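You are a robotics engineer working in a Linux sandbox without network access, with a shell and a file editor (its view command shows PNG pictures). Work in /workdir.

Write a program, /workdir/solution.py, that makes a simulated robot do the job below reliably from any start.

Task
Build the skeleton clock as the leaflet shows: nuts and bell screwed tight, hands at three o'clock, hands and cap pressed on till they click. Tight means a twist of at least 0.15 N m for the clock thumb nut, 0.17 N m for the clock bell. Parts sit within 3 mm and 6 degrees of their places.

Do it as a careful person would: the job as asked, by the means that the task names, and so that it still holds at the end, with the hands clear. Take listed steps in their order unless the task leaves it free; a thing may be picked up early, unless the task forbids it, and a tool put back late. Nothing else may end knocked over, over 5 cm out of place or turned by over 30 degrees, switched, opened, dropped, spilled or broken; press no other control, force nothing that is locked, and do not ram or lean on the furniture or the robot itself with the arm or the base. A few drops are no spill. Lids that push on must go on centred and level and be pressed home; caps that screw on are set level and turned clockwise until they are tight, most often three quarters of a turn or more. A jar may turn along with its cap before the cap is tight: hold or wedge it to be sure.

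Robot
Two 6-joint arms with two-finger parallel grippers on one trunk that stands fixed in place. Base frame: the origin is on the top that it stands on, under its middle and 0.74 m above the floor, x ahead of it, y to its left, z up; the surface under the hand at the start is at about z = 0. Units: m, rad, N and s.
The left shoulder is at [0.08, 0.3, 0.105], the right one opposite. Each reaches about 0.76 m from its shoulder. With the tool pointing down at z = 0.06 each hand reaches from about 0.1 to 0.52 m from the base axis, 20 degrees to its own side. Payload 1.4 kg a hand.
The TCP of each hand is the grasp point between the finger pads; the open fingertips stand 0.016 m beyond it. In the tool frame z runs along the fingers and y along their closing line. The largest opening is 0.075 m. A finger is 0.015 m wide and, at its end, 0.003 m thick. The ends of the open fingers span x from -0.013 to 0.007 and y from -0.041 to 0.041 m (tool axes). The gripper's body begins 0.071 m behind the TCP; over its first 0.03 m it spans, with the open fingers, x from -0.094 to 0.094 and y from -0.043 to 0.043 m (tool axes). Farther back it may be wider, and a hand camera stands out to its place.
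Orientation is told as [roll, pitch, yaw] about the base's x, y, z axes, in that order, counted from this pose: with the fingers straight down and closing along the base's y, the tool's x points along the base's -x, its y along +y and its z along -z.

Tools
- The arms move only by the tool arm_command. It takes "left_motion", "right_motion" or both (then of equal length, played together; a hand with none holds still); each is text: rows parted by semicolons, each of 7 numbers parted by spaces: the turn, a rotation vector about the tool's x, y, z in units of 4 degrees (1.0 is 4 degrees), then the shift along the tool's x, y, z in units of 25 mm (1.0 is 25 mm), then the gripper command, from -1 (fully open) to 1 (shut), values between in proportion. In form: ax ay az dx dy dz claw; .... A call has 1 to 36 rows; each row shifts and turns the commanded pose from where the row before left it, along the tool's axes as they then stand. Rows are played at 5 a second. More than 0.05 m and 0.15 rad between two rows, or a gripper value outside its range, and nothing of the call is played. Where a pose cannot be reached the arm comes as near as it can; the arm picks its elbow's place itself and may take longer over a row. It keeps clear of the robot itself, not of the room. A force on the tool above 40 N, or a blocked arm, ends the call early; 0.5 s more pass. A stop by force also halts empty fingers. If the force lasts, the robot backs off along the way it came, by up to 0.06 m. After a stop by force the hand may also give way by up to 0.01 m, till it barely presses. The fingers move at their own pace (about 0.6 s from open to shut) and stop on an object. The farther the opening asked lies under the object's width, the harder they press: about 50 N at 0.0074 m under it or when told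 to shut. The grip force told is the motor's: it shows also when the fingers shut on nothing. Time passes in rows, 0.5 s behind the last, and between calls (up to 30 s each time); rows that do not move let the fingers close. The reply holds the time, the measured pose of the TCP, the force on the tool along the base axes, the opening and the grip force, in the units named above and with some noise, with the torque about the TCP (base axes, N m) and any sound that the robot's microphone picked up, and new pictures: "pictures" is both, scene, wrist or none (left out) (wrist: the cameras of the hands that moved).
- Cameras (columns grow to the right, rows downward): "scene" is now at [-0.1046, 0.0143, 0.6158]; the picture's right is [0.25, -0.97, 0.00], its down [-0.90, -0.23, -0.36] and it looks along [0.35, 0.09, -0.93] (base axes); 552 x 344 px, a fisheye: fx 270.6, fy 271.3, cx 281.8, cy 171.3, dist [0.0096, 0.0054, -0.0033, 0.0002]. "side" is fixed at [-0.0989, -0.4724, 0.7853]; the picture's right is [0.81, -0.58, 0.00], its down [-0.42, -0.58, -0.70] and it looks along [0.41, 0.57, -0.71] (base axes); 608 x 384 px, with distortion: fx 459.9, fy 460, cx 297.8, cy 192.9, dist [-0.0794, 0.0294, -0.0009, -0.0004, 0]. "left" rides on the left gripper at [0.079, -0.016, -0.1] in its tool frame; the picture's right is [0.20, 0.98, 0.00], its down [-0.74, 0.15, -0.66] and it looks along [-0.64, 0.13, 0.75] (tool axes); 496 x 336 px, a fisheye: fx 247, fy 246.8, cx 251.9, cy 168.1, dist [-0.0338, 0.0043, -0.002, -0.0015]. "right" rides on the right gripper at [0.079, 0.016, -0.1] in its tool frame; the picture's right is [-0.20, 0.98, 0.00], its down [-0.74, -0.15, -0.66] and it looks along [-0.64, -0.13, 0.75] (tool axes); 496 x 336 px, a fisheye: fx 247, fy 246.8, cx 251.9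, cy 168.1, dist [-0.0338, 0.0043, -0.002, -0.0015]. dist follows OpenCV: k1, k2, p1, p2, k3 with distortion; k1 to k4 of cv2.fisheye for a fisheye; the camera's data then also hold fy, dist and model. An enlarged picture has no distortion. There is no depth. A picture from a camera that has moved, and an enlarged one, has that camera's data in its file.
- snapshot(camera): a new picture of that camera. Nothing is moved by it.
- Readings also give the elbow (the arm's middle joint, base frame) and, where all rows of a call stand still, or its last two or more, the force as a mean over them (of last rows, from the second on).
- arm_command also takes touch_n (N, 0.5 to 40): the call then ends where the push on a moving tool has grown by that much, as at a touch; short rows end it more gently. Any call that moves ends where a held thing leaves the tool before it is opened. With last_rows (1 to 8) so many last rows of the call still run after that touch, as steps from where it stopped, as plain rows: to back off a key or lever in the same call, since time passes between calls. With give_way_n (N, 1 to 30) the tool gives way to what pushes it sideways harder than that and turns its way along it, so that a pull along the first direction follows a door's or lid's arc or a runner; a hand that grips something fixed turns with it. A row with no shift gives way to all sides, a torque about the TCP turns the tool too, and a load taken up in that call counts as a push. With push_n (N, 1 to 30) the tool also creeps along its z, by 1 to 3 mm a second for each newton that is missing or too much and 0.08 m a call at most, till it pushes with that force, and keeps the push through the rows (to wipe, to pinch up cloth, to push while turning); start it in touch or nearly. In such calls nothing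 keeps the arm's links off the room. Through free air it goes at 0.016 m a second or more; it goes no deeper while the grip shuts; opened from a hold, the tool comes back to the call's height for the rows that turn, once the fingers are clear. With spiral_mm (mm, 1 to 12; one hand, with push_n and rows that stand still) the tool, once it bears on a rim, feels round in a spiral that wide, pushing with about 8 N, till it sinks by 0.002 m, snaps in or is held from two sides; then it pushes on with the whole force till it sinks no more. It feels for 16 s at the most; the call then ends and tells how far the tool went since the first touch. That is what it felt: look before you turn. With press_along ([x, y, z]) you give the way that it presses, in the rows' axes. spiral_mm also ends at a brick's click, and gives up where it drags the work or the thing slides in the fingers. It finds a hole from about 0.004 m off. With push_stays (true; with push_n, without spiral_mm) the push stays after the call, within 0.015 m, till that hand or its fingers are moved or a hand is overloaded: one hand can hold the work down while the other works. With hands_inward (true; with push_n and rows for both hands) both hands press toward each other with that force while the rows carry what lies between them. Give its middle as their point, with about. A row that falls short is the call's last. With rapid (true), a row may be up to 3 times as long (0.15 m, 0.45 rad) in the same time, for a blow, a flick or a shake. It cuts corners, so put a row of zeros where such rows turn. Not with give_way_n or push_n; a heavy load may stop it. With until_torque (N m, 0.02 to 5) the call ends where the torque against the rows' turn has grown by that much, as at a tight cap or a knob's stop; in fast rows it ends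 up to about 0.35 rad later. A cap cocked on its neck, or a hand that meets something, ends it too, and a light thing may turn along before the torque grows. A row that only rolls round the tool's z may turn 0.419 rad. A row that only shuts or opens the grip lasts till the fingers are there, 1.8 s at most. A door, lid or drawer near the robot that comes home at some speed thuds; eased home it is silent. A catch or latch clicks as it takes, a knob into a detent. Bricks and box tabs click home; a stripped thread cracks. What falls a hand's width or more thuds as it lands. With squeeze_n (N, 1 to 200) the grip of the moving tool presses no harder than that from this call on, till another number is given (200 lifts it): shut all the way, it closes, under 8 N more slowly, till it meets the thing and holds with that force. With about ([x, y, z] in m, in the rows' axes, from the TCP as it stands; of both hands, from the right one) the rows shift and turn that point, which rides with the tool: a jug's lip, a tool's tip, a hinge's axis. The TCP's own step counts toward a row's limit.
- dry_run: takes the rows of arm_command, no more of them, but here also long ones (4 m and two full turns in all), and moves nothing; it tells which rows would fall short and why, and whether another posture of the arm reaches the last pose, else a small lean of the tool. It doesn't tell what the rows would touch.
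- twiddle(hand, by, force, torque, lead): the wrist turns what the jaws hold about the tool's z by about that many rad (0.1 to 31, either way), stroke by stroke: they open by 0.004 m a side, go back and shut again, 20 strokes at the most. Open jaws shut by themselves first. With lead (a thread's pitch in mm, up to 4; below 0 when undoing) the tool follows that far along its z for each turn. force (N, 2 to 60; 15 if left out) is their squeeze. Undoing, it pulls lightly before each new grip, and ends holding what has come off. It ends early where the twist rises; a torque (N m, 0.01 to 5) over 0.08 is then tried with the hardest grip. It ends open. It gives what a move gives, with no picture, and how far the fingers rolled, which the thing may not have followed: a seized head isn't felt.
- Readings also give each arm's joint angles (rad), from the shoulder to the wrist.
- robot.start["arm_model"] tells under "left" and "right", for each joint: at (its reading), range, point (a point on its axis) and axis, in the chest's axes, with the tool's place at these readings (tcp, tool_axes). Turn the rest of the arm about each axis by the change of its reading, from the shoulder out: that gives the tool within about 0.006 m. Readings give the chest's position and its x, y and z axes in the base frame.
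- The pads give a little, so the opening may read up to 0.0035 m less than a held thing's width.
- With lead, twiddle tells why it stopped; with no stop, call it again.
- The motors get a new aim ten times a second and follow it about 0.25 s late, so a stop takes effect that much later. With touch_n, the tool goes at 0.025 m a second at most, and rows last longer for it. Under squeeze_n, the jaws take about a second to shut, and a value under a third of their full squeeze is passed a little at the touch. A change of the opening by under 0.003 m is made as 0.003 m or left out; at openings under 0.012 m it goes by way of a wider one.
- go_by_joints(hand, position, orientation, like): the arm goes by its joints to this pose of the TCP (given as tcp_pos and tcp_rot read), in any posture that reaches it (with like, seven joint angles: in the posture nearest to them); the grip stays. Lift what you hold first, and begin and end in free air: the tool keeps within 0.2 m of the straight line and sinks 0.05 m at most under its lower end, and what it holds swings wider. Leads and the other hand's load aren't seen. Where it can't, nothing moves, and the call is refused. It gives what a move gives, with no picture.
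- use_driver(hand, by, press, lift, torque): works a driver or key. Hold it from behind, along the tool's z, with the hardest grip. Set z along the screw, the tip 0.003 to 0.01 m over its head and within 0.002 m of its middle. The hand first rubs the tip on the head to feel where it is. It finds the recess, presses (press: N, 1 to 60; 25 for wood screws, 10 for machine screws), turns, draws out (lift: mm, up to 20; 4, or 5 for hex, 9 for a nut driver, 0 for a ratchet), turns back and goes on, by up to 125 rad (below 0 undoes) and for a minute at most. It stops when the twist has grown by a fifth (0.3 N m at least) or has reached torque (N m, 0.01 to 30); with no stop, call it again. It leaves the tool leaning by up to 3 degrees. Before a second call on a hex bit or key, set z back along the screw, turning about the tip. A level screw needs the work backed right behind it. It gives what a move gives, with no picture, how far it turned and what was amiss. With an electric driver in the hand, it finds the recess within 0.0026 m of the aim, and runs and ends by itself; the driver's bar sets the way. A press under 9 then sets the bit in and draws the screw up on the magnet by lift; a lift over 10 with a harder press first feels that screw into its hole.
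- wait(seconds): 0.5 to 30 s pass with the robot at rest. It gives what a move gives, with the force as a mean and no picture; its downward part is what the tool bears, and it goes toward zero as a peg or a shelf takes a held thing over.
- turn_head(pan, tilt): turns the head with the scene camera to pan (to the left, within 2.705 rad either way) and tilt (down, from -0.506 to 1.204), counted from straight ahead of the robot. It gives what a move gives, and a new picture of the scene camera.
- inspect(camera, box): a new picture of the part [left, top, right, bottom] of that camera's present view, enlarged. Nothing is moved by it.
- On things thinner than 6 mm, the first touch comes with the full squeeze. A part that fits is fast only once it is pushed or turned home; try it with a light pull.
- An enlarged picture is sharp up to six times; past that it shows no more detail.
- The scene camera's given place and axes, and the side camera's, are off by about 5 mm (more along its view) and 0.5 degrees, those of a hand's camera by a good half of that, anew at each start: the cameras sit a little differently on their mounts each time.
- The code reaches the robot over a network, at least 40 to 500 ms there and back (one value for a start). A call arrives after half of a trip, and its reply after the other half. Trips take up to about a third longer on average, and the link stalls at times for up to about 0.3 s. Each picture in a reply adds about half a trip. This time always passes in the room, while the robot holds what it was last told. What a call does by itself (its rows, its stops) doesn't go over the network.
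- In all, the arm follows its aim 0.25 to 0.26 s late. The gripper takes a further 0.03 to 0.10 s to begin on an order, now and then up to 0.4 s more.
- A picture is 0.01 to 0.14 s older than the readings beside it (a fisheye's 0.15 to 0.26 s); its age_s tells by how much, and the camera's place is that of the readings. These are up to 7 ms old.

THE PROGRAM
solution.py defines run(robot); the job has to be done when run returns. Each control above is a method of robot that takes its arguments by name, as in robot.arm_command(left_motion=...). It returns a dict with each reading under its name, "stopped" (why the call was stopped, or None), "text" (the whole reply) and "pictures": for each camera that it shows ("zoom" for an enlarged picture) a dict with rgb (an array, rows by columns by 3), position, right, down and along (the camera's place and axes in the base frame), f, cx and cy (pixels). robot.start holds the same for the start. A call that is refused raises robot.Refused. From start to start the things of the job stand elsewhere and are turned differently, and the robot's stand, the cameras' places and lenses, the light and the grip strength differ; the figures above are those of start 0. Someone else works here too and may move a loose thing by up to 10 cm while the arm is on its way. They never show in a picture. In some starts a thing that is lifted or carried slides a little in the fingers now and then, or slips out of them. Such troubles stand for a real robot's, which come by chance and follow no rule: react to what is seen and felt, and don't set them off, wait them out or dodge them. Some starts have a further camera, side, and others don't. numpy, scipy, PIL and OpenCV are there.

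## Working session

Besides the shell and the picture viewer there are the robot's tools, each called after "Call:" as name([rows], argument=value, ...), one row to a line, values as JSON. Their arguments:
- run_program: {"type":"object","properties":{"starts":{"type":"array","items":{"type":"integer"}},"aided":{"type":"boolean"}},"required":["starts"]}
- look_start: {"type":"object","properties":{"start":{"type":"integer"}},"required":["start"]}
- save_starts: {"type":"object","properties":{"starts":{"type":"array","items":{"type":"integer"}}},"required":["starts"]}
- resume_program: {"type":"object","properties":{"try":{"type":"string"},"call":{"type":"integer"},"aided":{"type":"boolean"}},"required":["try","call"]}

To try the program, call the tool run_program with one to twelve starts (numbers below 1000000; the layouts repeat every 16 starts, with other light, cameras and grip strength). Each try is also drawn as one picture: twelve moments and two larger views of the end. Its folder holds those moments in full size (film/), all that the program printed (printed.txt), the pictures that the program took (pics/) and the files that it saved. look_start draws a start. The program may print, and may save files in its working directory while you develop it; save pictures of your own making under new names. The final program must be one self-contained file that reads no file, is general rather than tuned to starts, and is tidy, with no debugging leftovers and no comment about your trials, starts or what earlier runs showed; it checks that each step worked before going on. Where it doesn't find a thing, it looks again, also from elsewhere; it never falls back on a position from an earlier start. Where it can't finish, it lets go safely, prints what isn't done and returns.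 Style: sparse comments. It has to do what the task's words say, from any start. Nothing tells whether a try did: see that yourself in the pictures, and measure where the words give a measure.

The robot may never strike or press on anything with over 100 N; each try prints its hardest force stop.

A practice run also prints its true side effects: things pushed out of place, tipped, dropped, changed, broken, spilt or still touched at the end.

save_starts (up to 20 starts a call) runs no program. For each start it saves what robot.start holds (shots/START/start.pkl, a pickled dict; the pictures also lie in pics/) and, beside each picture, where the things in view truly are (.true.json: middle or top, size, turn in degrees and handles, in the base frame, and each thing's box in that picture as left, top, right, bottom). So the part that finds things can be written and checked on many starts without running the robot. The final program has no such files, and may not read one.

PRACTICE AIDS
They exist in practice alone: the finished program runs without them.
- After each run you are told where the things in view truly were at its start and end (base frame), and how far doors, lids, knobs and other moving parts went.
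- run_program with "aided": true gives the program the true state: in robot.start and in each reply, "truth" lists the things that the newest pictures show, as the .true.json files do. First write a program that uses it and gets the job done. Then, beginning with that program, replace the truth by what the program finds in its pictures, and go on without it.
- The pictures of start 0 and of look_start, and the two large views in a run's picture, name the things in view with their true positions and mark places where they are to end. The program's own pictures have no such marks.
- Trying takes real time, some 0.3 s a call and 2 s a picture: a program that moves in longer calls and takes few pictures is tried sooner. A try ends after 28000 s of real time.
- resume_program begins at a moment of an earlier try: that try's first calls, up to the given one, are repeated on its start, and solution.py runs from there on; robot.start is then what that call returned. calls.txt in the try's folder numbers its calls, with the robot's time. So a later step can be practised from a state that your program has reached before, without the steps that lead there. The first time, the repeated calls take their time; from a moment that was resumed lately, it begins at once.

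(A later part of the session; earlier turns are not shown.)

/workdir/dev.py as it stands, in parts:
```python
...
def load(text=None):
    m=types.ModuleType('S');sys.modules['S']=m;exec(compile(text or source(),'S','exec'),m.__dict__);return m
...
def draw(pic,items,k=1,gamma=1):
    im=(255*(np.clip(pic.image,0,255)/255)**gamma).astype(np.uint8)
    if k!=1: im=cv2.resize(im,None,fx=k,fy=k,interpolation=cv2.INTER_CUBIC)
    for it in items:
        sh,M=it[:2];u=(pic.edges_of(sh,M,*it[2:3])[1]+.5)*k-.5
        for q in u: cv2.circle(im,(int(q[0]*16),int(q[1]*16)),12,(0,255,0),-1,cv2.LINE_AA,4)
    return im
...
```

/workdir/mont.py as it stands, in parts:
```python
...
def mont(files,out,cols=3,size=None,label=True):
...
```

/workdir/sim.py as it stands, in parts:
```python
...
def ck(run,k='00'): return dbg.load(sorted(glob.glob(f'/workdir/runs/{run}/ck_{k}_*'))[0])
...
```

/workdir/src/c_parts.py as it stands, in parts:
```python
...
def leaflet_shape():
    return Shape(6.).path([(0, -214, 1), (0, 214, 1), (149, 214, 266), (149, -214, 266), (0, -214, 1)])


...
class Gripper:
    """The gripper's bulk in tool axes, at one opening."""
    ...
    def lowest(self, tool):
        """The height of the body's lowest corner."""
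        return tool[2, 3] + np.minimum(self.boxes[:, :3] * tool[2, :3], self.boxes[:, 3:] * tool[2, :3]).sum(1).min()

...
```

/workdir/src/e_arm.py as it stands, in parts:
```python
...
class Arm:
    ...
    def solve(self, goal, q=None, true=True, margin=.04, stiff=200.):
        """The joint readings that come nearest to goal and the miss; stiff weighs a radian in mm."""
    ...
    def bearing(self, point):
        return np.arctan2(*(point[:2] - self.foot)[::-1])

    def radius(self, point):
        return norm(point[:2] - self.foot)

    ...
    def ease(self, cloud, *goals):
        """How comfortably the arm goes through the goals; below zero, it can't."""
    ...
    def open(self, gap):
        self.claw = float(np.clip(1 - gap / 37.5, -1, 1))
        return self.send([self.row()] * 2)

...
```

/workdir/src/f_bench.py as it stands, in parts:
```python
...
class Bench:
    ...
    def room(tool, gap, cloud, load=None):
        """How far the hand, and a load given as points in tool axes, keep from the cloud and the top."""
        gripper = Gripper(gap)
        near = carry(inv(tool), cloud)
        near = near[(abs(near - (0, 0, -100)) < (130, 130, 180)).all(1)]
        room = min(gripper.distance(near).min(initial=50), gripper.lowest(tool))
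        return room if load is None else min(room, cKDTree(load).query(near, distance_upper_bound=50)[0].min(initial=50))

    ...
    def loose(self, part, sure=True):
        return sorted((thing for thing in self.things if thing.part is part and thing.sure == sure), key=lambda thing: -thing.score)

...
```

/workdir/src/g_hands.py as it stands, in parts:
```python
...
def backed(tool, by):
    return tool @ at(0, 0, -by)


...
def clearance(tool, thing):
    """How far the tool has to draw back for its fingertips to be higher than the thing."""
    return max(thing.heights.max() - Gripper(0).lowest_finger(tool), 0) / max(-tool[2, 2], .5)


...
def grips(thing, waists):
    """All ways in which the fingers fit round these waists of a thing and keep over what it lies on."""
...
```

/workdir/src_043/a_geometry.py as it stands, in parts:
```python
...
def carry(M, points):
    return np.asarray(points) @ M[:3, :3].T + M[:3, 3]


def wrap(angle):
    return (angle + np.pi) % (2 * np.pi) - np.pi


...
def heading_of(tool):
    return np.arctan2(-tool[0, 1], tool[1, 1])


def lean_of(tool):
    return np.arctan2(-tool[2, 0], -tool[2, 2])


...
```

```bash
cd /workdir; cat src/h_build.py; cat sol_main.py xrun.py dbg.py
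```

```text
# ---------------------------------------------------------------- building

TIGHT = {NUT: .15, BELL: .17}
TRAVEL = {NUT: 6, BELL: 3, HOUR: 1, MINUTE: 1, CAP: 1}


class Builder(Handler):
    """Puts the parts on the clock. Seats are poses in the base's axes; at rise above its seat, a part meets its pin."""
    drift, drags = np.eye(4), ()

    def rebase(self, place):
        before, self.base, self.drift = self.base, level(place, DECK), np.eye(4)
        for thing in self.fixed:
            thing.place = self.base @ inv(before) @ thing.place

    def sight(self, arm, point, part, place):
        """A picture of the clock round a point on it, and the base's pose as it shows behind the part."""
        screens, doubt = [(part.shape, place)], (3, 3, 3, .015, .015, .02)
        picture = arm.look(carry(self.base, point), 90)
        fit = Fit(self.clock, self.base @ self.drift, [picture], doubt, 2, screens)
        if fit.score < .62:
            stances = [at(0, 0, self.base[2, 3] + up, yaw_of(self.base) + turn)
                       for up, turn in product(range(-6, 7, 3), (-.09, -.045, 0, .045, .09))]
            starts = [M for _, M in best_places(picture, self.clock, stances, grid(self.base[:2, 3], 24, 2), 2, 4, 4)]
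            fit = best_of([fit] + [Fit(self.clock, M, [picture], doubt, 2, screens) for M in [self.base] + starts])
        fit = Fit(self.clock, fit.pose, [picture], (1, 1, 1, .006, .006, .006), .7, screens)
        dbg('base', picture, None, fit, self.base, self.clock, screens)  #DBG
        if fit.score < .45:
            fit = fit_widely(arm.look(carry(self.base, (10, 0, 0)), 230, screens), self.clock, self.base, 110, .54)
            if fit.score > .6:
                self.rebase(fit.pose)
            raise Trouble('the clock does not show where it was')
        if apart(fit.pose, self.base) > 4:
            self.rebase(fit.pose)
        self.drift = inv(self.base) @ fit.pose
        return picture, fit.pose

    def gauge(self, arm, part, seat, rise):
        """The seat's pose as seen, and the held part's pose in the seat's axes."""
        picture, base = self.sight(arm, carry(seat, UP * rise * .6), part, arm.tool @ self.hold)
        self.check_hold(arm, part, picture)
        off = inv(base @ seat) @ arm.tool @ self.hold
        print('   miss', off[:3, 3].round(2), np.degrees(turn_of(off)).round(2))  #DBG
        return base @ seat, off

    def line_up(self, arm, part, seat, rise, free):
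        """Brings the held part to just over its pins, by sight; if not free, it is on one of them already."""
        for count in range(10):
            goal, off = self.gauge(arm, part, seat, rise)
            aside, turn = off[:2, 3], abs(yaw_of(off)) * part.radius * part.keyed
            steady = norm(aside) < .5 + .04 * count and (count or not free)
            if count == 9 or steady and off[2, 3] < rise + 4.5 and tilt_of(off) < .012 + .002 * count and turn < 1:
                return goal
            over = goal @ at(*aside * (.35 if count > 1 else 0), rise + (2 if count else 3)) @ inv(self.hold)
            askew = norm(turn_of(inv(arm.tool) @ over)) > .12
            if askew and self.merit(arm, goal @ inv(self.hold), over, self.width, self.cloud(arm)) <= 0:
                raise Trouble(f'the {part.name} has turned in the fingers')
            arm.approach(over) if free else arm.move(over, pace=5)

    def enter(self, arm, part, seat, rise, end, free):
        """Gets the held part over the tip of its pin and down to end. After a miss it tries a little nearer or farther;
        a part that is on one pin and has caught on another is rubbed across the middle."""
        for shift in 0, 0, .9, -.9, 1.6, -1.6:
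            sightline = turned_like(np.eye(4), inv(self.base) @ arm.tool @ DOWN)[:3, 0]
            goal = self.line_up(arm, part, at(*shift * free * sightline) @ seat, rise, free)
            arm.feel(raised(goal, max(rise - 8, -1.5)) @ inv(self.hold), 6, 2)
            goal, off = self.gauge(arm, part, seat, rise)
            for _ in range(0 if free else 4):
                if part.highest(off) < max(rise - 3.5, 1.8):
                    break
                st(arm, f'caught {part.highest(off):.1f}')  #DBG
                arm.relax()
                mirrored = at(*-1.5 * off[:2, 3], max(part.highest(off) - 5, -1.5), -yaw_of(off))
                arm.move(goal @ mirrored @ inv(self.hold), pace=1)
                goal, off = self.gauge(arm, part, seat, rise)
            st(arm, f'entered {rise - part.highest(off):.1f}')  #DBG
            if part.highest(off) < max(rise - 3.5, 1.8) and norm(off[:2, 3]) < 2:
                if rise - end < 12 or arm.feel(raised(goal, end) @ inv(self.hold), 8, 2) < 3:
                    return
                goal, off = self.gauge(arm, part, seat, rise)
                st(arm, f'stuck {part.highest(off):.1f}')  #DBG
                if part.highest(off) < end + 3.5:
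                    return
            arm.move(raised(arm.tool, rise + 5 - off[2, 3]), pace=8)
        raise Trouble(f'the {part.name} does not go onto its pin')

    def thread(self, arm, part, seat, rises):
        """Lowers the held part down its pins till it rests."""
        for rise, onward in zip(rises, (*rises[1:], -8)):
            self.enter(arm, part, seat, rise, onward + 7, rise == rises[0])

    def seated(self, arm, part, seat, rise):
        """The part and its pose in the base's axes, if from some side it shows on its pin."""
        middle = UP * part.height / 2
        near = apart(arm.tool, self.base @ seat) < 25 and arm.tool[2, 2] < -.9
        goals, best = list(islice(self.viewpoints(arm, carry(self.base @ seat, middle)), 3)), (.5, None, None)
        for goal in [None] * int(near) + goals:
            if goal is not None and not self.goes(arm, goal):
                continue
            _, base = self.sight(arm, seat[:3, 3], part, self.base @ seat)
            picture = arm.look(carry(base @ seat, middle), part.reach + 15, [(self.clock, base)])
            fit = Fit(part.shape, base @ seat, [picture], part.doubt(1, 2, .02), 1.5)
            if fit.score < .65:
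                stances = [at(0, 0, up, turn) for up, turn in product(np.arange(0, rise, 2.5), circle(2 * part.turns if part.keyed else 1))]
                scores = [picture.scan(part.rough, base @ seat @ stance, np.zeros((1, 3)), 2)[0] for stance in stances]
                others = [Fit(part.shape, base @ seat @ stances[i], [picture], part.doubt(1, 2, .04), 1.5) for i in np.argsort(scores)[-5:]]
                fit = max([fit] + others, key=lambda other: (other.score + .04 * (other is fit)) * min(other.count / (fit.count + 1), 1))
            dbg('seated', picture, part, fit, base @ seat)  #DBG
            place = twelve_ahead(picture, fit.pose) if part is DIAL else fit.pose
            ray, off = place[:3, 3] - picture.camera[:3, 3], (base @ seat - place)[:2, 3]
            place = at(*ray * np.clip(ray[:2] @ off / (ray[:2] @ ray[:2] + .06 * ray @ ray), -.025, .025)) @ place
            if fit.score > best[0] and fit.count > 50 and apart(place, base @ seat) < 5:
                best = fit.score, Thing(part, place, eye=picture.camera[:3, 3]), inv(base) @ place
            if best[0] > .65:
                break
        return best[1:]

    def sweep(self, arm, waist, axis):
        """The widest range of headings, clockwise, through which the hand can turn a waist on this upright axis."""
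        cloud, best, run = self.cloud(arm), [], []
        for heading in arm.bearing(axis) + np.arange(1.8, -1.65, -.1):
            tool = at(*axis) @ waist.grasp(heading, .1)
            free = arm.ease(cloud, tool, raised(tool, 5)) > 0 and self.room(raised(tool, 2), waist.width + 13, cloud) > 0
            run = run + [heading] if free else []
            best = max(best, run, key=len)
        if len(best) < 4:
            raise Trouble('there is no room to turn the hand')
        return best

    def take_hold(self, arm, thing, waist, heading, squeeze):
        """Shuts the fingers, which are over it, round a part on its thread."""
        if not self.locate(arm, thing, 3):
            raise Trouble(f'the {thing.part.name} does not show on its thread')
        goal = at(*thing.place[:3, 3] + UP) @ waist.grasp(heading, .1)
        height = arm.tool[2, 3] - goal[2, 3]
        if height > 8:
            arm.settle(raised(goal, height), 1., 2)
            if arm.feel(goal) > 2.5:
                self.release(arm, waist.width + 13, height)
                raise Trouble(f'something is in the way by the {thing.part.name}')
        arm.settle(goal, 1., 2)
        arm.shut(squeeze)
        if abs(arm.gap + 1 - waist.width) > 3:
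            self.release(arm, waist.width + 13, 40)
            raise Trouble(f'the fingers missed the {thing.part.name}')

    def run_down(self, arm, thing):
        """Turns a part down its thread, stroke by stroke, till it resists; gives the wrist's torque in free strokes."""
        part, waist, drags = thing.part, thing.part.waist, []
        headings = self.sweep(arm, waist, thing.place[:3, 3])

        def grasp(heading, up):
            return at(*thing.place[:3, 3] + up * UP) @ waist.grasp(heading, .1)

        arm.open(waist.width + 13)
        self.go(arm, grasp(headings[0], part.height - waist.floor + 8))
        for _ in range(80 * TRAVEL[part] // len(headings) + 2):
            self.take_hold(arm, thing, waist, headings[0], 30 if part is NUT else 200)
            axis, start = thing.place[:3, 3], arm.tool
            stopped = arm.move(*(spun(start, axis, heading - headings[0]) for heading in headings[1:]), until_torque=.2)
            st(arm, f'turned z {thing.place[2, 3]:.1f}')  #DBG
            if stopped and arm.gap > waist.width - 4:
                break
            drags.append(arm.torque[2])
            arm.open(waist.width + 13)
            now = int(np.argmin(abs(wrap(headings - heading_of(arm.tool)))))
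            arm.move(*(grasp(heading, 3) for heading in headings[now::-1]), fine=False)
        else:
            self.take_hold(arm, thing, waist, headings[0], 200)
        self.drags += tuple(drags[:-1])
        return min(np.median(self.drags or [.15]), .15)

    def screw(self, arm, thing):
        """Screws a part home, at last by its widest waist and in small steps; tells whether it got tight."""
        part, waist = thing.part, thing.part.waists[-1]
        drag, torques = self.run_down(arm, thing), []
        if waist is not part.waist:
            heading = np.median(self.sweep(arm, waist, thing.place[:3, 3])) + .1
            self.release(arm, waist.width + 13, 15)
            self.go(arm, at(*thing.place[:3, 3] + 36 * UP) @ waist.grasp(heading, .1))
            self.take_hold(arm, thing, waist, heading, 200)
        arm.shut()
        while len(torques) < 18 and not (len(torques) > 1 and min(torques[-2:]) > TIGHT[part] + .06):
            arm.move(spun(arm.tool, thing.place[:3, 3], -.03), pace=10)
            torques.append(arm.torque[2] - drag)
            st(arm, f'tighten {drag:.2f}')  #DBG
        self.release(arm, waist.width + 13, part.height - waist.height + 39)
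        return min(torques[-2:]) > TIGHT[part] + .06 or np.median(torques[-8:]) > TIGHT[part] + .03

    def press(self, arm, thing):
        """Pushes on the part's top with the fingertips, either side of the arbor; tells whether it clicked."""
        part, cloud = thing.part, self.cloud(arm)

        def over(up, turn, lean):
            top = carry(thing.place, UP * part.height)
            return tool_at(top + up * UP, arm.bearing(top) + turn, lean) @ at(-3, 0)

        way = max(product((0, .6, -.6), (.1, .25)), key=lambda way: arm.ease(cloud, over(0, *way), over(15, *way)) - way[1])
        arm.open(20)
        self.go(arm, over(14, *way))
        for up in 6, 3:
            if not self.locate(arm, thing, 3):
                raise Trouble(f'the {part.name} does not show on the arbor')
            arm.approach(over(up, *way))
        arm.open(3 if part is CAP else 7)
        arm.feel(over(-2, *way), 5)
        for force in 10, 15, 20, 25, 30, None:
            if arm.clicked:
                break
            if force:
                arm.send([arm.row()] * 10, push_n=force, press_along=[float(k) for k in -arm.tool[2, :3]])
            else:
                arm.move(raised(arm.tool, -4), pace=1)
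            st(arm, f'pressed {force} {arm.reply.get("heard")}')  #DBG
        arm.move(over(5, *way), pace=3, fine=False)
        self.release(arm, 24, 40)
        return arm.clicked

    def fetch(self, part, seat, rise, thing=None):
        """Gets such a part into the left hand, held so that it can go to the seat; gives the seat as it will be turned."""
        arm, seat = self.left, self.base @ seat
        for _ in range(5):
            things = [thing] if thing else self.find(part)
            for thing in things:
                options = [option for grip in grips(thing, [part.waist]) for option in grip.seatings(seat, arm.eye[:3, 3])]
                merit, grip, goal = self.plan(arm, thing, options, rise + 12)
                print('plan', part.name, thing.middle.round(), round(thing.score, 2), 'tilt %.0f' % np.degrees(tilt_of(thing.place)), 'merit', round(merit, 2))  #DBG
                if merit > .2 / (1 + 3 * self.cramped):
                    self.pick(arm, thing, grip)
                    return inv(self.base) @ goal
            self.stage(things[self.cramped % len(things)], seat)
            thing = None
        raise Trouble(f'the {part.name} does not come within reach')

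    def fit(self, part, seat, *rises):
        """Puts such a part on its seat and makes it fast; tells whether it was felt or heard to be fast."""
        arm, travel = self.left, TRAVEL.get(part, 0)
        rest, placed, fast, tries = raised(seat, travel), False, not travel, 0
        for _ in range(20):
            try:
                placed &= self.holder is None or self.slipped
                self.recover(not placed)
                thing, place = self.seated(arm, part, seat if fast else rest, rises[0]) if placed else (None, None)
                up = part.highest(inv(seat) @ place) if thing else np.inf
                askew = abs(yaw_of(inv(seat) @ place)) * part.keyed if thing else 0
                if up < travel + 2 and tilt_of(place) < .07 and askew < (.09 if tries or not travel else .05):
                    if (fast or arm.clicked and part not in TIGHT) and up < 2 or tries > 2:
                        self.clock.add(part.shape, seat, edges=True)
                        self.fixed.append(Thing(part, self.base @ seat))
                        return tries < 3 or fast and up < 2
                    tries += 1
                    fast = self.screw(arm, thing) if part in TIGHT else self.press(arm, thing)
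                    continue
                if placed and not thing and self.seek(part, carry(self.base, seat[:3, 3])):
                    placed = any(apart(other.place, self.base @ seat) < 4 for other in self.loose(part))
                    if placed:
                        self.things = [other for other in self.things if apart(other.place, self.base @ seat) > 4]
                        continue
                turned = self.fetch(part, rest, rises[0], thing)
                placed, fast, tries, arm.clicked = False, not travel, 0, False
                self.bring(arm, part, self.base @ turned, rises[0] + 10)
                placed = True
                self.thread(arm, part, turned, rises)
                if part.keyed: self.gauge(arm, part, turned, 0)  #DBG
                self.let_go(arm, 35)
            except Trouble as trouble:
                print(f'Trying again: {trouble}.')
        raise Lost(f'the {part.name} does not get into its place')

    def withdraw(self):
        """Lets go of whatever is held, on the bench if it can, and parks both arms."""
        for step in self.recover, lambda: self.use(self.right), lambda: self.use(self.left):
            try:
                step()
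            except (Trouble, Lost) as trouble:
                print(f'While withdrawing: {trouble}.')


def steps():
    """The leaflet's steps: the part, its seat, and how far above its resting place it meets pins."""
    train = [(part, at(x, y), top) for part, (x, y, top) in zip((BARREL, BRASS, COPPER, ESCAPE, ANCHOR), PINS.values())]
    frame = [(PILLAR, at(x, y), 57) for x, y in STUDS] + [(PLATE, at(0, 0, 44), 44, 13, 3)]
    fixings = [(NUT, at(x, y, 47), 4) for x, y in STUDS] + [(BELL, at(130, 0, 20), 21)]
    face = [(DIAL, at(0, 0, 41), 41, 6), (HOUR, at(0, 0, 58, -np.pi / 2), 29), (MINUTE, at(0, 0, 68), 19), (CAP, at(0, 0, 78), 9)]
    return train + frame + fixings + face


def run(robot):
    builder, todo = Builder(robot), steps()
    try:
        builder.survey()
        while todo:
            if not builder.fit(*todo[0]):
                print(f'Not sure: the {todo[0][0].name} is in its place, but was not felt or heard to be fast.')
            del todo[0]
    except (Trouble, Lost) as trouble:
        print(f'Stopped: {trouble}. Not done: {", ".join(step[0].name for step in todo)}.')
    else:
        print('The clock is built.')
    builder.withdraw()
import sys; sys.path.insert(0,'/workdir')
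import xrun,dbg,numpy as np
CK={};STEPS=range(19)
def main(S,R,b):
    try:
        if b.base is None: b.survey();dbg.things(b);dbg.save(b,'00')
        for i in STEPS:
            if i<len(b.fixed) and len(STEPS)==19: continue
            if not b.fit(*S.steps()[i]): print('NOT FAST')
            dbg.save(b,'%02d'%(i+1))
        print('BUILT')
    finally:
        if len(STEPS): b.withdraw()
def run(robot): xrun.go(robot,main,CK or None)
"""dev-only: run an experiment function with output to out.txt"""
import dev,dbg,traceback,contextlib,numpy as np
def go(robot,fn,ck=None):
    S=dev.load();R=dbg.install(S,robot)
    with open('out.txt','w',1) as fh, contextlib.redirect_stdout(fh):
      try: fn(S,R,dbg.load('/workdir/runs/'+ck) if ck else S.Builder(R))
      except Exception: traceback.print_exc(file=fh)
      finally: dbg.finish()
def truth(R,name,near=None,cam='left'):
    r=R.snapshot(camera=cam);ts=[t for t in r.get('truth',[]) if name in str(t.get('name'))]
    if near is not None: ts=sorted(ts,key=lambda t:np.linalg.norm(1000*np.array(t['centre'][:2])-near[:2]))[:1]
    return [{k:v for k,v in t.items() if k not in('box','name','size','boxes')} for t in ts] or str(r.get('truth'))[:300]
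"""dev-only helpers that the #DBG lines call"""
import dev,pickle,numpy as np,cv2,time,os,harness as H,traceback
class D: n=0;robot=None;quiet=False;log=[]
def install(S,robot):
    D.robot=R=H.Rec(robot,False);H.patch(S)
    def tw(M): return S.twist(M)*[1,1,1,57.3,57.3,57.3]
    def f(v,k=1): return '['+' '.join('%.*f'%(k,x) for x in v)+']'
    def dbg(name,p,part,fit,guess,shape=None,screens=()):
        if not p: return
        sh=shape or part.shape;fn='%04d_%s'%(R.n,name)
        print('  ',fn,part.name[:6] if part else '','%.2f/%d'%(fit.score,fit.count),f(tw(S.inv(guess)@fit.pose)),'tilt%.0f'%np.degrees(S.tilt_of(fit.pose)))
        cv2.imwrite(fn+'.jpg',dev.draw(p,[(sh,fit.pose,screens)])[...,::-1],[1,80])
        D.log.append(dict(n=R.n,name=name,part=part and part.name,pose=fit.pose,guess=guess,camera=p.camera,f=p.f,cx=p.middle[0],cy=p.middle[1],png=cv2.imencode('.png',p.shot['rgb'])[1],grey=p.grey,gap=getattr(p.screens[0][0],'half',0)*2 if p.screens else 0,tool=p.screens[0][1] if p.screens else None,score=fit.score))
    def st(A,tag=''): print('  ',R.n,tag,'tip',f(S.carry(A.tool,(0,0,16))),'lag',f(tw(S.inv(A.reading)@A.aim)[:3]),'F',f(A.force),'M',f(A.torque,2),'gap %.1f'%A.gap,(A.reply['stopped'] or '')[:40])
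    def keep_tile(spot,p): D.log.append(dict(n=0,name='tile',part=None,spot=spot,camera=p.camera,f=p.f,cx=p.middle[0],cy=p.middle[1],png=cv2.imencode('.png',p.shot['rgb'])[1],grey=p.grey,gap=p.screens[0][0].half*2,tool=p.screens[0][1]))
    S.dbg,S.st,S.tw,S.ff,S.keep_tile=dbg,st,tw,f,keep_tile
    return R
def save(b,name):
    S=dev.sys.modules['S'];parts=S.LOOSE+[S.PLATE]
    class P(pickle.Pickler):
        def persistent_id(s,o):
            if o is D.robot: return 'robot'
            if isinstance(o,S.Part): return o.name
    with open(f'ck_{name}_{D.robot.n}.pkl','wb') as fh: P(fh).dump(b)
    print('== checkpoint',name,D.robot.n,'t=%.0f cpu=%.0f'%(b.left.reply['t'],time.process_time()),flush=True)
def load(path,robot=None):
    dev.sys.modules['S'].Finisher=dev.sys.modules['S'].Builder
    S=dev.sys.modules['S'];parts={p.name:p for p in S.LOOSE+[S.PLATE]}
    class U(pickle.Unpickler):
        def persistent_load(s,k): return D.robot if k=='robot' else parts[k]
    b=U(open(path,'rb')).load()
    for a in b.left,b.right:
        a.errors=np.r_[a.errors,0,0,0][:19];a.limits[2,0]=S.STRETCHED
    if getattr(b,"site",None) is None: b.site=b.base
    if not hasattr(b,"rails"): b.rails=S.level(b.loose(S.PLATE)[0].place,12) if b.loose(S.PLATE) else None
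    if D.robot is not None: D.robot.n=int(path.split('_')[-1][:-4])
    return b
def things(b):
    S=dev.sys.modules['S']
    print(' '.join('%s%.2f(%d,%d%s)'%(t.part.name[:3],t.score,*t.middle[:2],',%d°'%np.degrees(S.tilt_of(t.place)) if S.tilt_of(t.place)>.07 else '') for t in sorted(b.things,key=lambda t:t.part.name) if t.score>.55))
def finish(): pickle.dump(D.log,open('fits.pkl','wb'))
```

```bash
cd /workdir; cat sim.py rep.py ex.py; ls runs/044_start76 | head -5; ls runs/044_start76/*.pkl runs/044_start77/*.pkl runs/044_start78/*.pkl; head -c 2500 runs/044_start77/out.txt | cut -c1-220
```

```text
"""offline planning with a stub robot"""
import dev,dbg,glob,numpy as np,time
S=dev.load();S.st=S.dbg=lambda *a,**k:None
def follow(self,*legs,**k):
    path=[q for leg in legs for q in leg]
    if path: self.q=path[-1];self.reading=self.aim=self.chain(self.q)[0]
S.Arm.follow=follow;S.Arm.allows=lambda self,path:min(map(self.elbow_room,path))>0;S.Arm.look=lambda self,*a:self.tool@self.eye
def ck(run,k='00'): return dbg.load(sorted(glob.glob(f'/workdir/runs/{run}/ck_{k}_*'))[0])
import io,contextlib,sys
def stub():
    A,B=S.Arm,S.Builder
    A.send=lambda self,*a,**k:None
    def op(self,gap): self.gap=gap;self.claw=1-gap/37.5
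    A.open=op
    def shut(self,*a): self.gap=self.want-1
    A.shut=shut
    pick=B.pick
    def pk(self,arm,thing,grip): arm.want=grip.waist.width;return pick(self,arm,thing,grip)
    B.pick=pk
    B.locate=lambda *a:True;B.check_hold=lambda *a:None;B.is_bare=lambda *a:True
    def examine(self,thing,arm=None):
        if thing in self.things and S.tilt_of(thing.place)<.5: thing.place=thing.part.standing(S.level(thing.place))
        return thing
    B.examine=examine
    B.gauge=lambda self,arm,part,seat,rise:(self.base@seat,S.inv(self.base@seat)@arm.tool@self.hold)
    def seated(self,arm,part,seat,rise):
        n=len(list(self.viewpoints(arm,(self.base@seat)[:3,3])))
        if n<2: print('FEW VIEWS',n)
        return S.Thing(part,self.base@seat),seat
    B.seated=seated
    def screw(self,arm,thing):
        for w in thing.part.waists:
            h=self.sweep(arm,w,thing.place[:3,3]);print('sweep',len(h))
            arm.open(w.width+13);self.go(arm,S.at(*thing.place[:3,3]+36*S.UP)@w.grasp(np.median(h)+.1,.1))
        return True
    B.screw=screw
    press=B.press
    def pr(self,arm,thing): press(self,arm,thing);return True
    B.press=pr
def play(run,fix=None,k='00'):
    b=ck(run,k);line=[]
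    if fix: fix(b)
    for i,step in enumerate(S.steps()):
        if i<len(b.fixed): continue
        out=io.StringIO();t=time.time()
        with contextlib.redirect_stdout(out):
            try: b.fit(*step)
            except Exception as e: print('FAIL',repr(e));b.clock.add(step[0].shape,step[1],edges=True);b.fixed.append(S.Thing(step[0],b.base@step[1]))
        w=[]
        for l in out.getvalue().split('\n'):
            p=l.split()
            if l.startswith('pick'): w.append('%s%s/%s'%(p[1][0].upper(),p[p.index('lean')+1],p[-1]))
            elif l.startswith('put'): w.append('put'+('' if p[p.index('tilt')+1]=='0' else p[p.index('tilt')+1]))
            elif l.startswith('sweep'): w.append('sw'+p[1])
            elif l.startswith(('Trying','FAIL','FEW')) and l[:50] not in w: w.append(l[:50])
        line.append(step[0].name[:3]+':'+' '.join(w[:8]).replace('0.','.'))
    return run+' '+' | '.join(line)
if __name__=='__main__':
    stub();S.Builder.search=lambda *a:False
    from multiprocessing import Pool
    for l in Pool(2).map(play,sys.argv[1:]): print(l)
"""compact report of a run: python rep.py 038 [start]"""
import sys,glob,re
for d in sorted(glob.glob(f'/workdir/runs/{sys.argv[1]}_start{sys.argv[2] if len(sys.argv)>2 else "*"}')):
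    try: L=open(d+'/out.txt').read().split('\n')
    except FileNotFoundError: continue
    print('#####',d.split('/')[-1],len(L),'lines');out=[];last='';ck=''
    for l in L:
        if l.startswith('== checkpoint'): ck=l.split()[2];last=l
        elif l.startswith(('Trying','Searching','NOT','BUILT','S.','While','Not','Stop','Trace','The ')) or 'Error' in l or 'EVENT' in l and ' snap ' not in l or 'STOP' in l:
            out.append(f'{ck}: '+re.sub(' +',' ',l.replace('Trying again: ',''))[:110])
    n=int(sys.argv[3]) if len(sys.argv)>3 else 14
    print('\n'.join(out if len(out)<=n else out[:n-4]+['...%d more'%(len(out)-n)]+out[-4:]));print(last)
"""montage of logged fits: ex.py out run:call[:name] ..."""
import sys,pickle,dev,cv2,numpy as np,mont
S=dev.load();P={p.name:p for p in S.LOOSE+[S.PLATE]}
def pic(e):
    p=S.Picture(dict(rgb=cv2.imdecode(e['png'],1),f=e['f'],cx=e['cx'],cy=e['cy']),e['camera'],[(S.Gripper(e['gap']),e['tool'])] if e['tool'] is not None else []);p.grey=e['grey'];return p
def ents(a):
    r,n,*k=a.split(':');return [e for e in pickle.load(open(f'runs/{r}/fits.pkl','rb')) if e['n']==int(n) and (not k or e['name']==k[0])]
if __name__=='__main__':
    ims=[]
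    for a in sys.argv[3:]:
        for e in ents(a):
            p=pic(e);part=P.get(e['part'])
            im=dev.draw(p,[(part.shape if part else S.base_shape(),e['pose'])],gamma=.75)
            if part and part.reach<30:
                c=p.pixels(S.carry(S.inv(p.camera)@e['pose'],[0,0,part.height/2])).astype(int);h=int((part.reach+12)*p.f/np.linalg.norm(e['pose'][:3,3]-p.camera[:3,3]))
                c=c.clip(h,p.size-h);im=im[max(c[1]-h,0):c[1]+h,max(c[0]-h,0):c[0]+h]
            ims.append(im)
    mont.mont(ims,sys.argv[1],int(sys.argv[2]),260)
0109_plate.jpg
0158_examine.jpg
0164_examine.jpg
0170_examine.jpg
0176_examine.jpg
runs/044_start76/ck_00_226.pkl
runs/044_start76/ck_01_252.pkl
runs/044_start76/ck_02_283.pkl
runs/044_start76/ck_03_313.pkl
runs/044_start76/ck_04_344.pkl
runs/044_start76/ck_05_379.pkl
runs/044_start76/ck_06_409.pkl
runs/044_start76/ck_07_436.pkl
runs/044_start76/ck_08_538.pkl
runs/044_start76/fits.pkl
runs/044_start77/ck_00_177.pkl
runs/044_start77/fits.pkl
runs/044_start78/ck_00_186.pkl
runs/044_start78/ck_01_214.pkl
runs/044_start78/ck_02_253.pkl
runs/044_start78/ck_03_284.pkl
runs/044_start78/ck_04_318.pkl
runs/044_start78/ck_05_349.pkl
runs/044_start78/ck_06_396.pkl
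runs/044_start78/ck_07_426.pkl
runs/044_start78/ck_08_459.pkl
runs/044_start78/ck_09_557.pkl
runs/044_start78/ck_10_628.pkl
runs/044_start78/ck_11_764.pkl
runs/044_start78/ck_12_893.pkl
runs/044_start78/ck_13_1051.pkl
runs/044_start78/ck_14_1195.pkl
runs/044_start78/fits.pkl
overlook 0.83 [290.  233.7  23.7] 0.41
overlook 0.74 [520.2 222.5  -5.7] -1.76
calibrated left 9 spread 0.66 tips 0.93 [-0.1 -0.2 -0.2 -0.3  0.4 -1.   0.2  0.1  0.9  0.4 -0.4  0.8 -0.1 -0.2 -0.1  0.7 -0.8 -0.  -0.2] [-11.5  -0.5  -1.2]
   no go: there is no clear way
   no go: there is no clear way
   no go: there is no clear way
overlook 0.91 [383.8  66.2   8.8] 0.02
   0115_plate front  0.83/736 [1.2 0.1 0.5 -0.7 -0.2 0.2] tilt1
calibrated right 7 spread 1.30 tips 0.92 [ 0.7  0.4 -0.4 -0.4  0.5 -0.8  0.4 -0.8  0.6 -0.1  0.5  0.8  0.4  0.6 -0.  -0.  -0.5  0.2 -0.5] [-7.7  3.2 -2.5]
   0156_examine pillar 0.88/0 [-0.3 -0.6 0.1 -0.1 -0.3 -0.0] tilt1
   0156_examine pillar 0.88/0 [-0.3 -0.6 0.1 -0.1 -0.3 -0.0] tilt1
   0156_examine pillar 0.88/0 [-0.3 -0.6 0.1 -0.1 -0.3 -0.0] tilt1
   0165_examine pillar 0.88/0 [-1.1 -1.5 4.8 0.6 0.9 -0.0] tilt2
   0165_examine pillar 0.88/0 [-1.1 -1.5 4.8 0.6 0.9 -0.0] tilt2
   0165_examine pillar 0.88/0 [-1.1 -1.5 4.8 0.6 0.9 -0.0] tilt2
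   0171_examine pillar 0.85/0 [-1.2 -0.9 4.3 0.4 0.3 -45.1] tilt2
   0171_examine pillar 0.85/0 [-1.2 -0.9 4.3 0.4 0.3 -45.1] tilt2
   0171_examine pillar 0.85/0 [-1.2 -0.9 4.3 0.4 0.3 -45.1] tilt2
   0177_examine pillar 0.81/0 [0.9 -0.5 -0.7 -0.2 0.1 0.0] tilt0
   0177_examine pillar 0.81/0 [0.9 -0.5 -0.7 -0.2 0.1 0.0] tilt0
   0177_examine pillar 0.81/0 [0.9 -0.5 -0.7 -0.2 0.1 0.0] tilt0
anc0.78(409,371) bar0.96(607,500) bel0.76(461,504) bra0.95(51,536) cap0.81(250,-121) cop0.84(246,547) dia0.85(437,-123) esc0.97(125,381) fro0.83(384,66) hou0.91(266,-63) min0.88(325,-100) pil0.88(89,458) pil0.88(464,593)
== checkpoint 00 177 t=322 cpu=74
plan barrel [608. 500.   9.] 0.96 tilt 1 merit 0.0
   0179_examine barrel 1.05/0 [-0.0 0.2 0.5 0.0 0.3 -89.9] tilt1
Trying again: there is no way to take the barrel.
plan barrel [608. 500.   9.] 1.05 tilt 1 merit 0.0
   0181_examine barrel 1.05/0 [-0.1 0.2 -0.2 -0.0 -0.0 0.0] tilt1
Trying again: there is no way to take the barrel.
plan barrel [608. 501.   9.] 1.05 tilt 1 merit 0.0
   0183_examine barrel 1.04/0 [0.3 0.0 -0.0 0.0 -0.0 -45.0] tilt1
Trying again: there is no way to take the barrel.
plan barrel [608. 500.   9.] 1.04 tilt 1 merit 0.0
   0185_examine barrel 1.05/0 [0.7 0.4 0.6 -0.0 0.1 0.0] tilt1
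Trying again: there is no way to take the barrel.
plan barrel [608. 499.  10.] 1.05 tilt 1 merit 0.0
   0187_examine barrel 1.05/0 [-0.1 0.2 -0.1 -0.0 0.0
```

```bash
cd /workdir; ls runs/044_start77/ | grep -v jpg; grep -n "checkpoint 00" -B3 runs/044_start76/out.txt | cut -c1-600; grep -n "checkpoint 00" -B3 -A12 runs/044_start77/out.txt | cut -c1-600
```

```text
calls.txt
ck_00_177.pkl
film
film.png
fits.pkl
out.txt
pics
printed.txt
solution.py
42-   0226_examine cap 0.85/0 [0.9 0.1 0.1 -22.0 12.8 87.4] tilt1
43-   0226_examine cap 0.85/0 [0.9 0.1 0.1 -22.0 12.8 87.4] tilt1
44-anc0.75(148,206) bar0.97(370,452) bel0.81(517,412) bra1.02(411,346) cap0.85(276,-290) cop0.98(131,422) dia0.93(423,-250,8°) esc0.99(276,479) fro0.90(388,-57) hou0.89(257,-251) min0.88(236,-149) pil0.91(438,562) pil0.90(484,232) pil0.73(202,538,177°) thu0.83(110,-218) thu0.89(187,-65) thu0.80(266,-59) thu0.77(171,45)
45:== checkpoint 00 226 t=471 cpu=227
20-   0177_examine pillar 0.81/0 [0.9 -0.5 -0.7 -0.2 0.1 0.0] tilt0
21-   0177_examine pillar 0.81/0 [0.9 -0.5 -0.7 -0.2 0.1 0.0] tilt0
22-anc0.78(409,371) bar0.96(607,500) bel0.76(461,504) bra0.95(51,536) cap0.81(250,-121) cop0.84(246,547) dia0.85(437,-123) esc0.97(125,381) fro0.83(384,66) hou0.91(266,-63) min0.88(325,-100) pil0.88(89,458) pil0.88(464,593) pil0.85(156,614) pil0.81(336,342) thu0.82(119,144) thu0.77(154,62) thu0.76(71,12) thu0.75(226,88)
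23:== checkpoint 00 177 t=322 cpu=74
24-plan barrel [608. 500.   9.] 0.96 tilt 1 merit 0.0
25-   0179_examine barrel 1.05/0 [-0.0 0.2 0.5 0.0 0.3 -89.9] tilt1
26-Trying again: there is no way to take the barrel.
27-plan barrel [608. 500.   9.] 1.05 tilt 1 merit 0.0
28-   0181_examine barrel 1.05/0 [-0.1 0.2 -0.2 -0.0 -0.0 0.0] tilt1
29-Trying again: there is no way to take the barrel.
30-plan barrel [608. 501.   9.] 1.05 tilt 1 merit 0.0
31-   0183_examine barrel 1.04/0 [0.3 0.0 -0.0 0.0 -0.0 -45.0] tilt1
32-Trying again: there is no way to take the barrel.
33-plan barrel [608. 500.   9.] 1.04 tilt 1 merit 0.0
34-   0185_examine barrel 1.05/0 [0.7 0.4 0.6 -0.0 0.1 0.0] tilt1
35-Trying again: there is no way to take the barrel.
```

View /workdir/runs/044_start77/film.png

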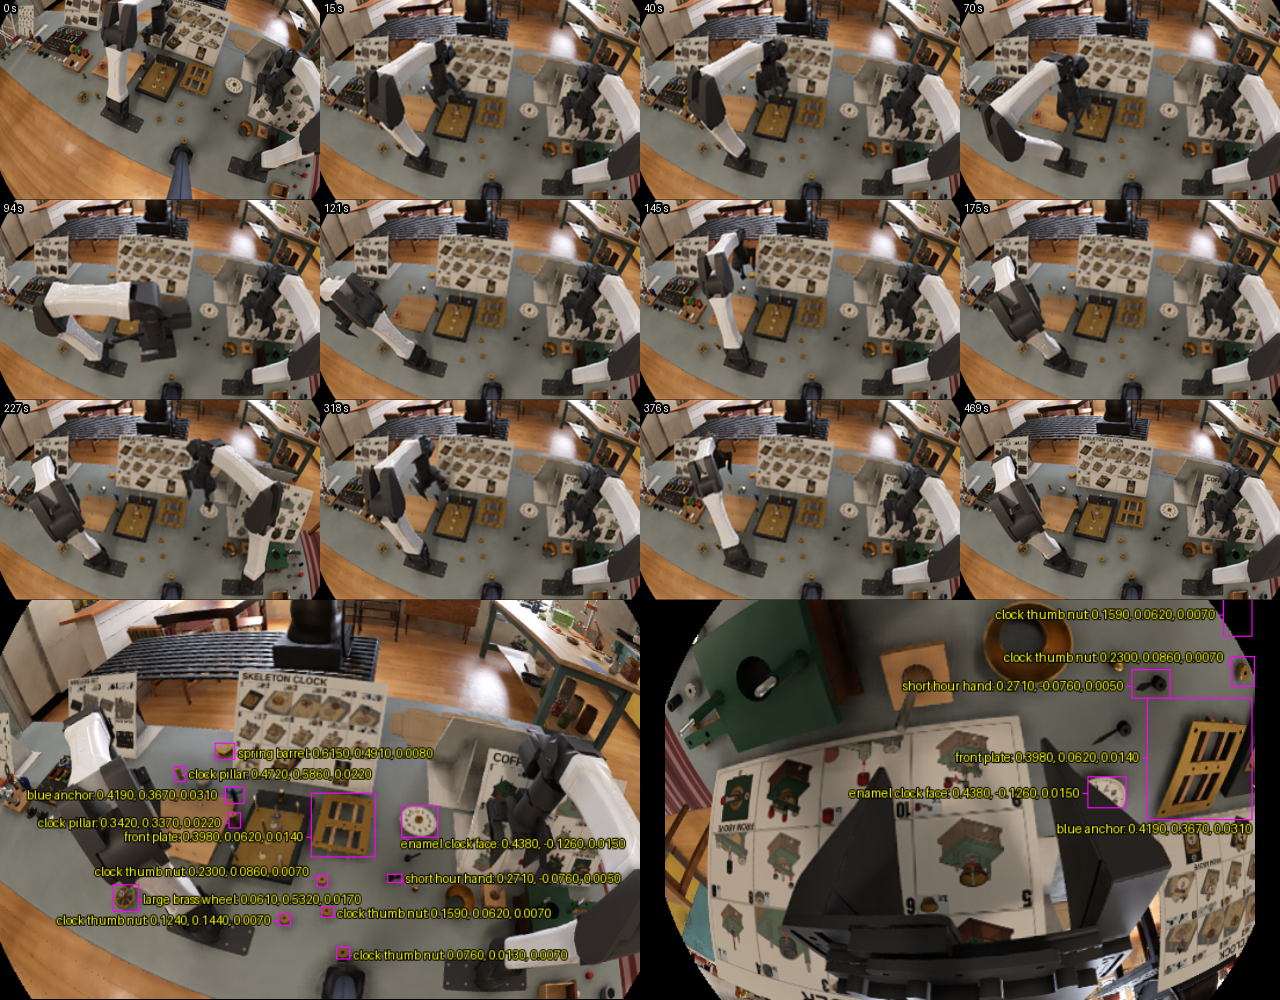

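```bash
cd /workdir; cat > a1.py <<'E'
import sim,numpy as np
S=sim.S
b=sim.ck('044_start77');A=b.left
t=b.loose(S.BARREL)[0]
print(t.place.round(2),A.foot,A.radius(t.middle),A.bearing(t.middle),b.leaflet[:3,3],S.carry(S.inv(b.leaflet),t.middle), A.limits.round(2))
cloud=b.cloud(A,t)
rows=[]
for g in S.grips(t,S.BARREL.waists):
    tool=t.place@g.grasp
    start=S.backed(tool,S.clearance(tool,t)+12)
    h=S.wrap(S.heading_of(tool)-A.bearing(tool[:3,3]))
    q,m=A.solve(tool,margin=.07)
    if m<15:
        q2,m2=A.solve(start,q,margin=.07)
        print(S.BARREL.waists.index(g.waist),'h %.2f lean %.2f miss %.1f %.1f'%(h,S.lean_of(g.grasp),m,m2),q.round(2),'ease %.2f'%A.ease(cloud,tool,start),'room %.1f'%min(b.room(M,g.waist.width+12,cloud) for M in (start,tool)),'low %.1f'%S.Gripper(g.waist.width+12).lowest(tool), 'z %.2f'%tool[2,2])
print(sorted({round(S.lean_of(g.grasp),2) for g in S.grips(t,S.BARREL.waists)})[::8])
E
export OMP_NUM_THREADS=1 OPENBLAS_NUM_THREADS=1; python a1.py | head -70
```

```text
[[  1.    -0.    -0.01 607.94]
 [ -0.     1.    -0.01 500.31]
 [  0.01   0.01   1.     1.13]
 [  0.     0.     0.     1.  ]] [ 48.54 299.55] 594.271303273009 0.3444691766531183 [519.07 219.07   0.  ] [ 84.3  282.56   8.81] [[-2.58  3.02]
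 [-1.54  2.06]
 [ 0.68  3.05]
 [-1.54  1.54]
 [ 0.03  3.11]
 [-2.06  2.06]]
0 h -0.35 lean 0.54 miss 4.5 1.5 [-0.37  1.03  0.75  0.84  1.37 -0.3 ] ease -1.00 room -2.9 low 48.1 z -0.85
0 h -0.35 lean 0.69 miss 0.0 0.0 [-0.39  0.88  1.08  0.53  1.31 -0.28] ease 1.00 room -8.3 low 27.4 z -0.76
0 h -0.35 lean 0.84 miss 0.0 0.0 [-0.41  0.77  1.37  0.22  1.25 -0.26] ease 1.00 room -16.7 low 6.2 z -0.66
0 h -0.35 lean 0.99 miss 0.0 0.0 [-0.43  0.71  1.58 -0.09  1.2  -0.22] ease 1.00 room -16.7 low -15.1 z -0.54
0 h -0.08 lean 0.54 miss 1.5 0.0 [-0.35  1.03  0.75  0.83  1.51 -0.05] ease -1.00 room -9.6 low 48.2 z -0.85
0 h -0.08 lean 0.69 miss 0.0 0.0 [-0.35  0.85  1.15  0.47  1.5  -0.05] ease 1.00 room -12.8 low 27.4 z -0.76
0 h -0.08 lean 0.84 miss 0.0 0.0 [-0.36  0.74  1.43  0.14  1.48 -0.04] ease 1.00 room -13.3 low 6.2 z -0.66
0 h -0.08 lean 0.99 miss 0.0 0.0 [-0.36  0.68  1.64 -0.16  1.47 -0.03] ease 1.00 room -15.6 low -15.0 z -0.54
0 h 0.18 lean 0.54 miss 2.6 0.0 [-0.32  1.03  0.75  0.83  1.66  0.2 ] ease -1.00 room -11.0 low 48.2 z -0.85
0 h 0.18 lean 0.69 miss 0.0 0.0 [-0.31  0.86  1.13  0.49  1.69  0.19] ease 0.80 room -12.9 low 27.5 z -0.76
0 h 0.18 lean 0.84 miss 0.0 0.0 [-0.3   0.75  1.41  0.16  1.72  0.17] ease 1.00 room -11.5 low 6.3 z -0.66
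0 h 0.18 lean 0.99 miss 0.0 0.0 [-0.29  0.69  1.63 -0.14  1.74  0.15] ease 1.00 room -14.9 low -14.9 z -0.54
0 h 0.45 lean 0.54 miss 7.5 5.0 [-0.3   1.03  0.75  0.85  1.8   0.45] ease -1.00 room -4.2 low 48.3 z -0.85
0 h 0.45 lean 0.69 miss 0.0 0.0 [-0.28  0.91  1.02  0.6   1.87  0.43] ease -0.17 room -13.5 low 27.6 z -0.76
0 h 0.45 lean 0.84 miss 0.0 0.0 [-0.25  0.79  1.31  0.28  1.94  0.4 ] ease 0.06 room -13.5 low 6.4 z -0.66
0 h 0.45 lean 0.99 miss 0.0 0.0 [-0.23  0.73  1.53 -0.03  2.01  0.35] ease 0.74 room -14.9 low -14.9 z -0.54
0 h 0.71 lean 0.69 miss 0.0 0.0 [-0.24  1.02  0.79  0.82  2.03  0.7 ] ease -1.12 room -12.8 low 27.7 z -0.76
0 h 0.71 lean 0.84 miss 0.0 0.0 [-0.21  0.9   1.1   0.51  2.14  0.66] ease -1.20 room -18.1 low 6.5 z -0.66
0 h 0.71 lean 0.99 miss 0.0 0.0 [-0.18  0.83  1.33  0.21  2.25  0.6 ] ease -0.68 room -16.4 low -14.8 z -0.54
0 h 0.98 lean 0.84 miss 2.8 2.0 [-0.18  1.07  0.75  0.86  2.29  0.97] ease -1.00 room -26.7 low 6.4 z -0.66
0 h 0.98 lean 0.99 miss 0.0 0.0 [-0.15  1.01  0.95  0.65  2.43  0.92] ease -1.30 room -29.7 low -14.8 z -0.54
0 h -2.17 lean -0.59 miss 2.5 0.5 [-0.13  1.12  0.75  1.04  2.1  -1.99] ease -1.00 room -34.6 low 19.8 z -0.83
0 h -0.88 lean 0.70 miss 7.2 6.0 [-0.45  1.05  0.75  0.88  0.99 -0.81] ease -1.00 room -2.1 low 27.4 z -0.76
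0 h -0.88 lean 0.85 miss 0.0 0.0 [-0.49  0.99  0.9   0.72  0.86 -0.79] ease 0.69 room -14.1 low 6.1 z -0.66
0 h -0.88 lean 1.00 miss 0.0 0.0 [-0.53  0.92  1.13  0.44  0.73 -0.73] ease 0.44 room -16.7 low -15.1 z -0.54
0 h -0.61 lean 0.55 miss 11.4 9.6 [-0.4   1.03  0.75  0.88  1.23 -0.55] ease -1.00 room -4.5 low 48.1 z -0.85
0 h -0.61 lean 0.70 miss 0.0 0.0 [-0.43  0.96  0.92  0.7   1.13 -0.54] ease 0.79 room -5.2 low 27.4 z -0.76
0 h -0.61 lean 0.85 miss 0.0 0.0 [-0.46  0.84  1.21  0.39  1.04 -0.5 ] ease 1.00 room -7.6 low 6.1 z -0.66
0 h -0.62 lean 1.00 miss 0.0 0.0 [-0.49  0.78  1.42  0.1   0.94 -0.44] ease 0.82 room -16.8 low -15.1 z -0.54
[np.float64(-0.61), np.float64(-0.34), np.float64(0.1), np.float64(0.31), np.float64(0.56), np.float64(1.0)]
```

```bash
cd /workdir; cat dev.py; cat > a2.py <<'E'
import sim,ex,dev,pickle,mont,numpy as np
S=sim.S
b=sim.ck('044_start77');A=b.left
L=pickle.load(open('runs/044_start77/fits.pkl','rb'))
t=b.loose(S.BARREL)[0]
ims=[]
for e in L:
    if e['name']=='tile' and np.linalg.norm(e['spot'][:2]-(560,450))<130:
        print(e['spot'].round());ims.append(dev.draw(ex.pic(e),[(S.leaflet_shape(),b.leaflet),(S.BARREL.shape,t.place)],gamma=.75))
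mont.mont(ims[:6],'v/a.png',3,420)
E
python a2.py
```

```text
import sys,glob,pickle,types,numpy as np,cv2
np.set_printoptions(precision=2,suppress=True,linewidth=200)
def source(): return ''.join(open(f).read() for f in sorted(glob.glob('/workdir/src/*.py')))
def load(text=None):
    m=types.ModuleType('S');sys.modules['S']=m;exec(compile(text or source(),'S','exec'),m.__dict__);return m
def shotpose(S,p): return S.axes_pose(np.array(p['position'])*1000,p['right'],p['down'],p['along'])
def draw(pic,items,k=1,gamma=1):
    im=(255*(np.clip(pic.image,0,255)/255)**gamma).astype(np.uint8)
    if k!=1: im=cv2.resize(im,None,fx=k,fy=k,interpolation=cv2.INTER_CUBIC)
    for it in items:
        sh,M=it[:2];u=(pic.edges_of(sh,M,*it[2:3])[1]+.5)*k-.5
        for q in u: cv2.circle(im,(int(q[0]*16),int(q[1]*16)),12,(0,255,0),-1,cv2.LINE_AA,4)
    return im
def bundle(S,make,par,free,pics,Ms,doubt,reaches=(1,.6,.3,.1,0),guesses=None):
    """refine shape parameters (numeric derivative through nearest model points)"""
    par=dict(par);Ms=list(Ms);G=list(guesses or Ms)
    for reach in reaches:
      for rep in range(2):
        sh=make(par);n=len(free);N=n+6*len(pics);H=np.eye(N)*1e-2;g=np.zeros(N);sc=[]
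        shs=[make({**par,k:par[k]+1e-4}) for k in free]
        for i,(p,M) in enumerate(zip(pics,Ms)):
            p=p[0] if isinstance(p,list) else p
            f=S.Fit.match(p,sh,M,reach,())
            if not f: continue
            sl,mi,cl,sk=S.Fit.misses(M,*f);w=cl/(1+(mi/sk)**2)**2/sk**2;sc.append(np.mean(cl*np.exp(-(mi/sk)**2)))
            Jm=np.zeros((len(mi),N));Jm[:,n+6*i:n+6*i+6]=sl
            from scipy.spatial import cKDTree
            for j,s2 in enumerate(shs):
                P2=s2.outline(S.carry(S.inv(M),p.camera[:3,3]))[:,:3];d,ix=cKDTree(P2).query(f[1])
                Jm[:,j]=np.where(d<.01,((P2[ix]-f[1])*sl[:,:3]).sum(1)/1e-4,0)
            H+=Jm.T*w@Jm;g+=Jm.T@(w*mi);pr=np.array(doubt,float)**-2;s=slice(n+6*i,n+6*i+6)
            H[s,s]+=np.diag(pr);g[s]-=pr*S.twist(S.inv(G[i])@M)
        x=np.linalg.solve(H,g)
        for j,k in enumerate(free): par[k]+=x[j]
        Ms=[M@S.pose(x[n+6*i:][:3],x[n+6*i+3:][:3]) for i,M in enumerate(Ms)]
    sd=np.sqrt(np.diag(np.linalg.inv(H)))
    print({k:(round(float(par[k]),2),round(float(sd[j]),2)) for j,k in enumerate(free)},np.array(sc))
    return par,MsTraceback (most recent call last):
  File "/workdir/a2.py", line 5, in <module>
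    t=b.loose(S.BARREL)[0]
      ~~~~~~~~~~~~~~~~~^^^
IndexError: list index out of range
```

```bash
cd /workdir; python - <<'E'
s=open('dev.py').read()
s=s.replace("def load(text=None):\n","def load(text=None):\n    if text is None and 'S' in sys.modules: return sys.modules['S']\n")
open('dev.py','w').write(s)
E
export OMP_NUM_THREADS=1 OPENBLAS_NUM_THREADS=1; python a2.py
```

```text
[450. 464.  15.]
[479. 356.  15.]
[559. 466.  15.]
[514. 568.  15.]
[666. 467.  15.]
```

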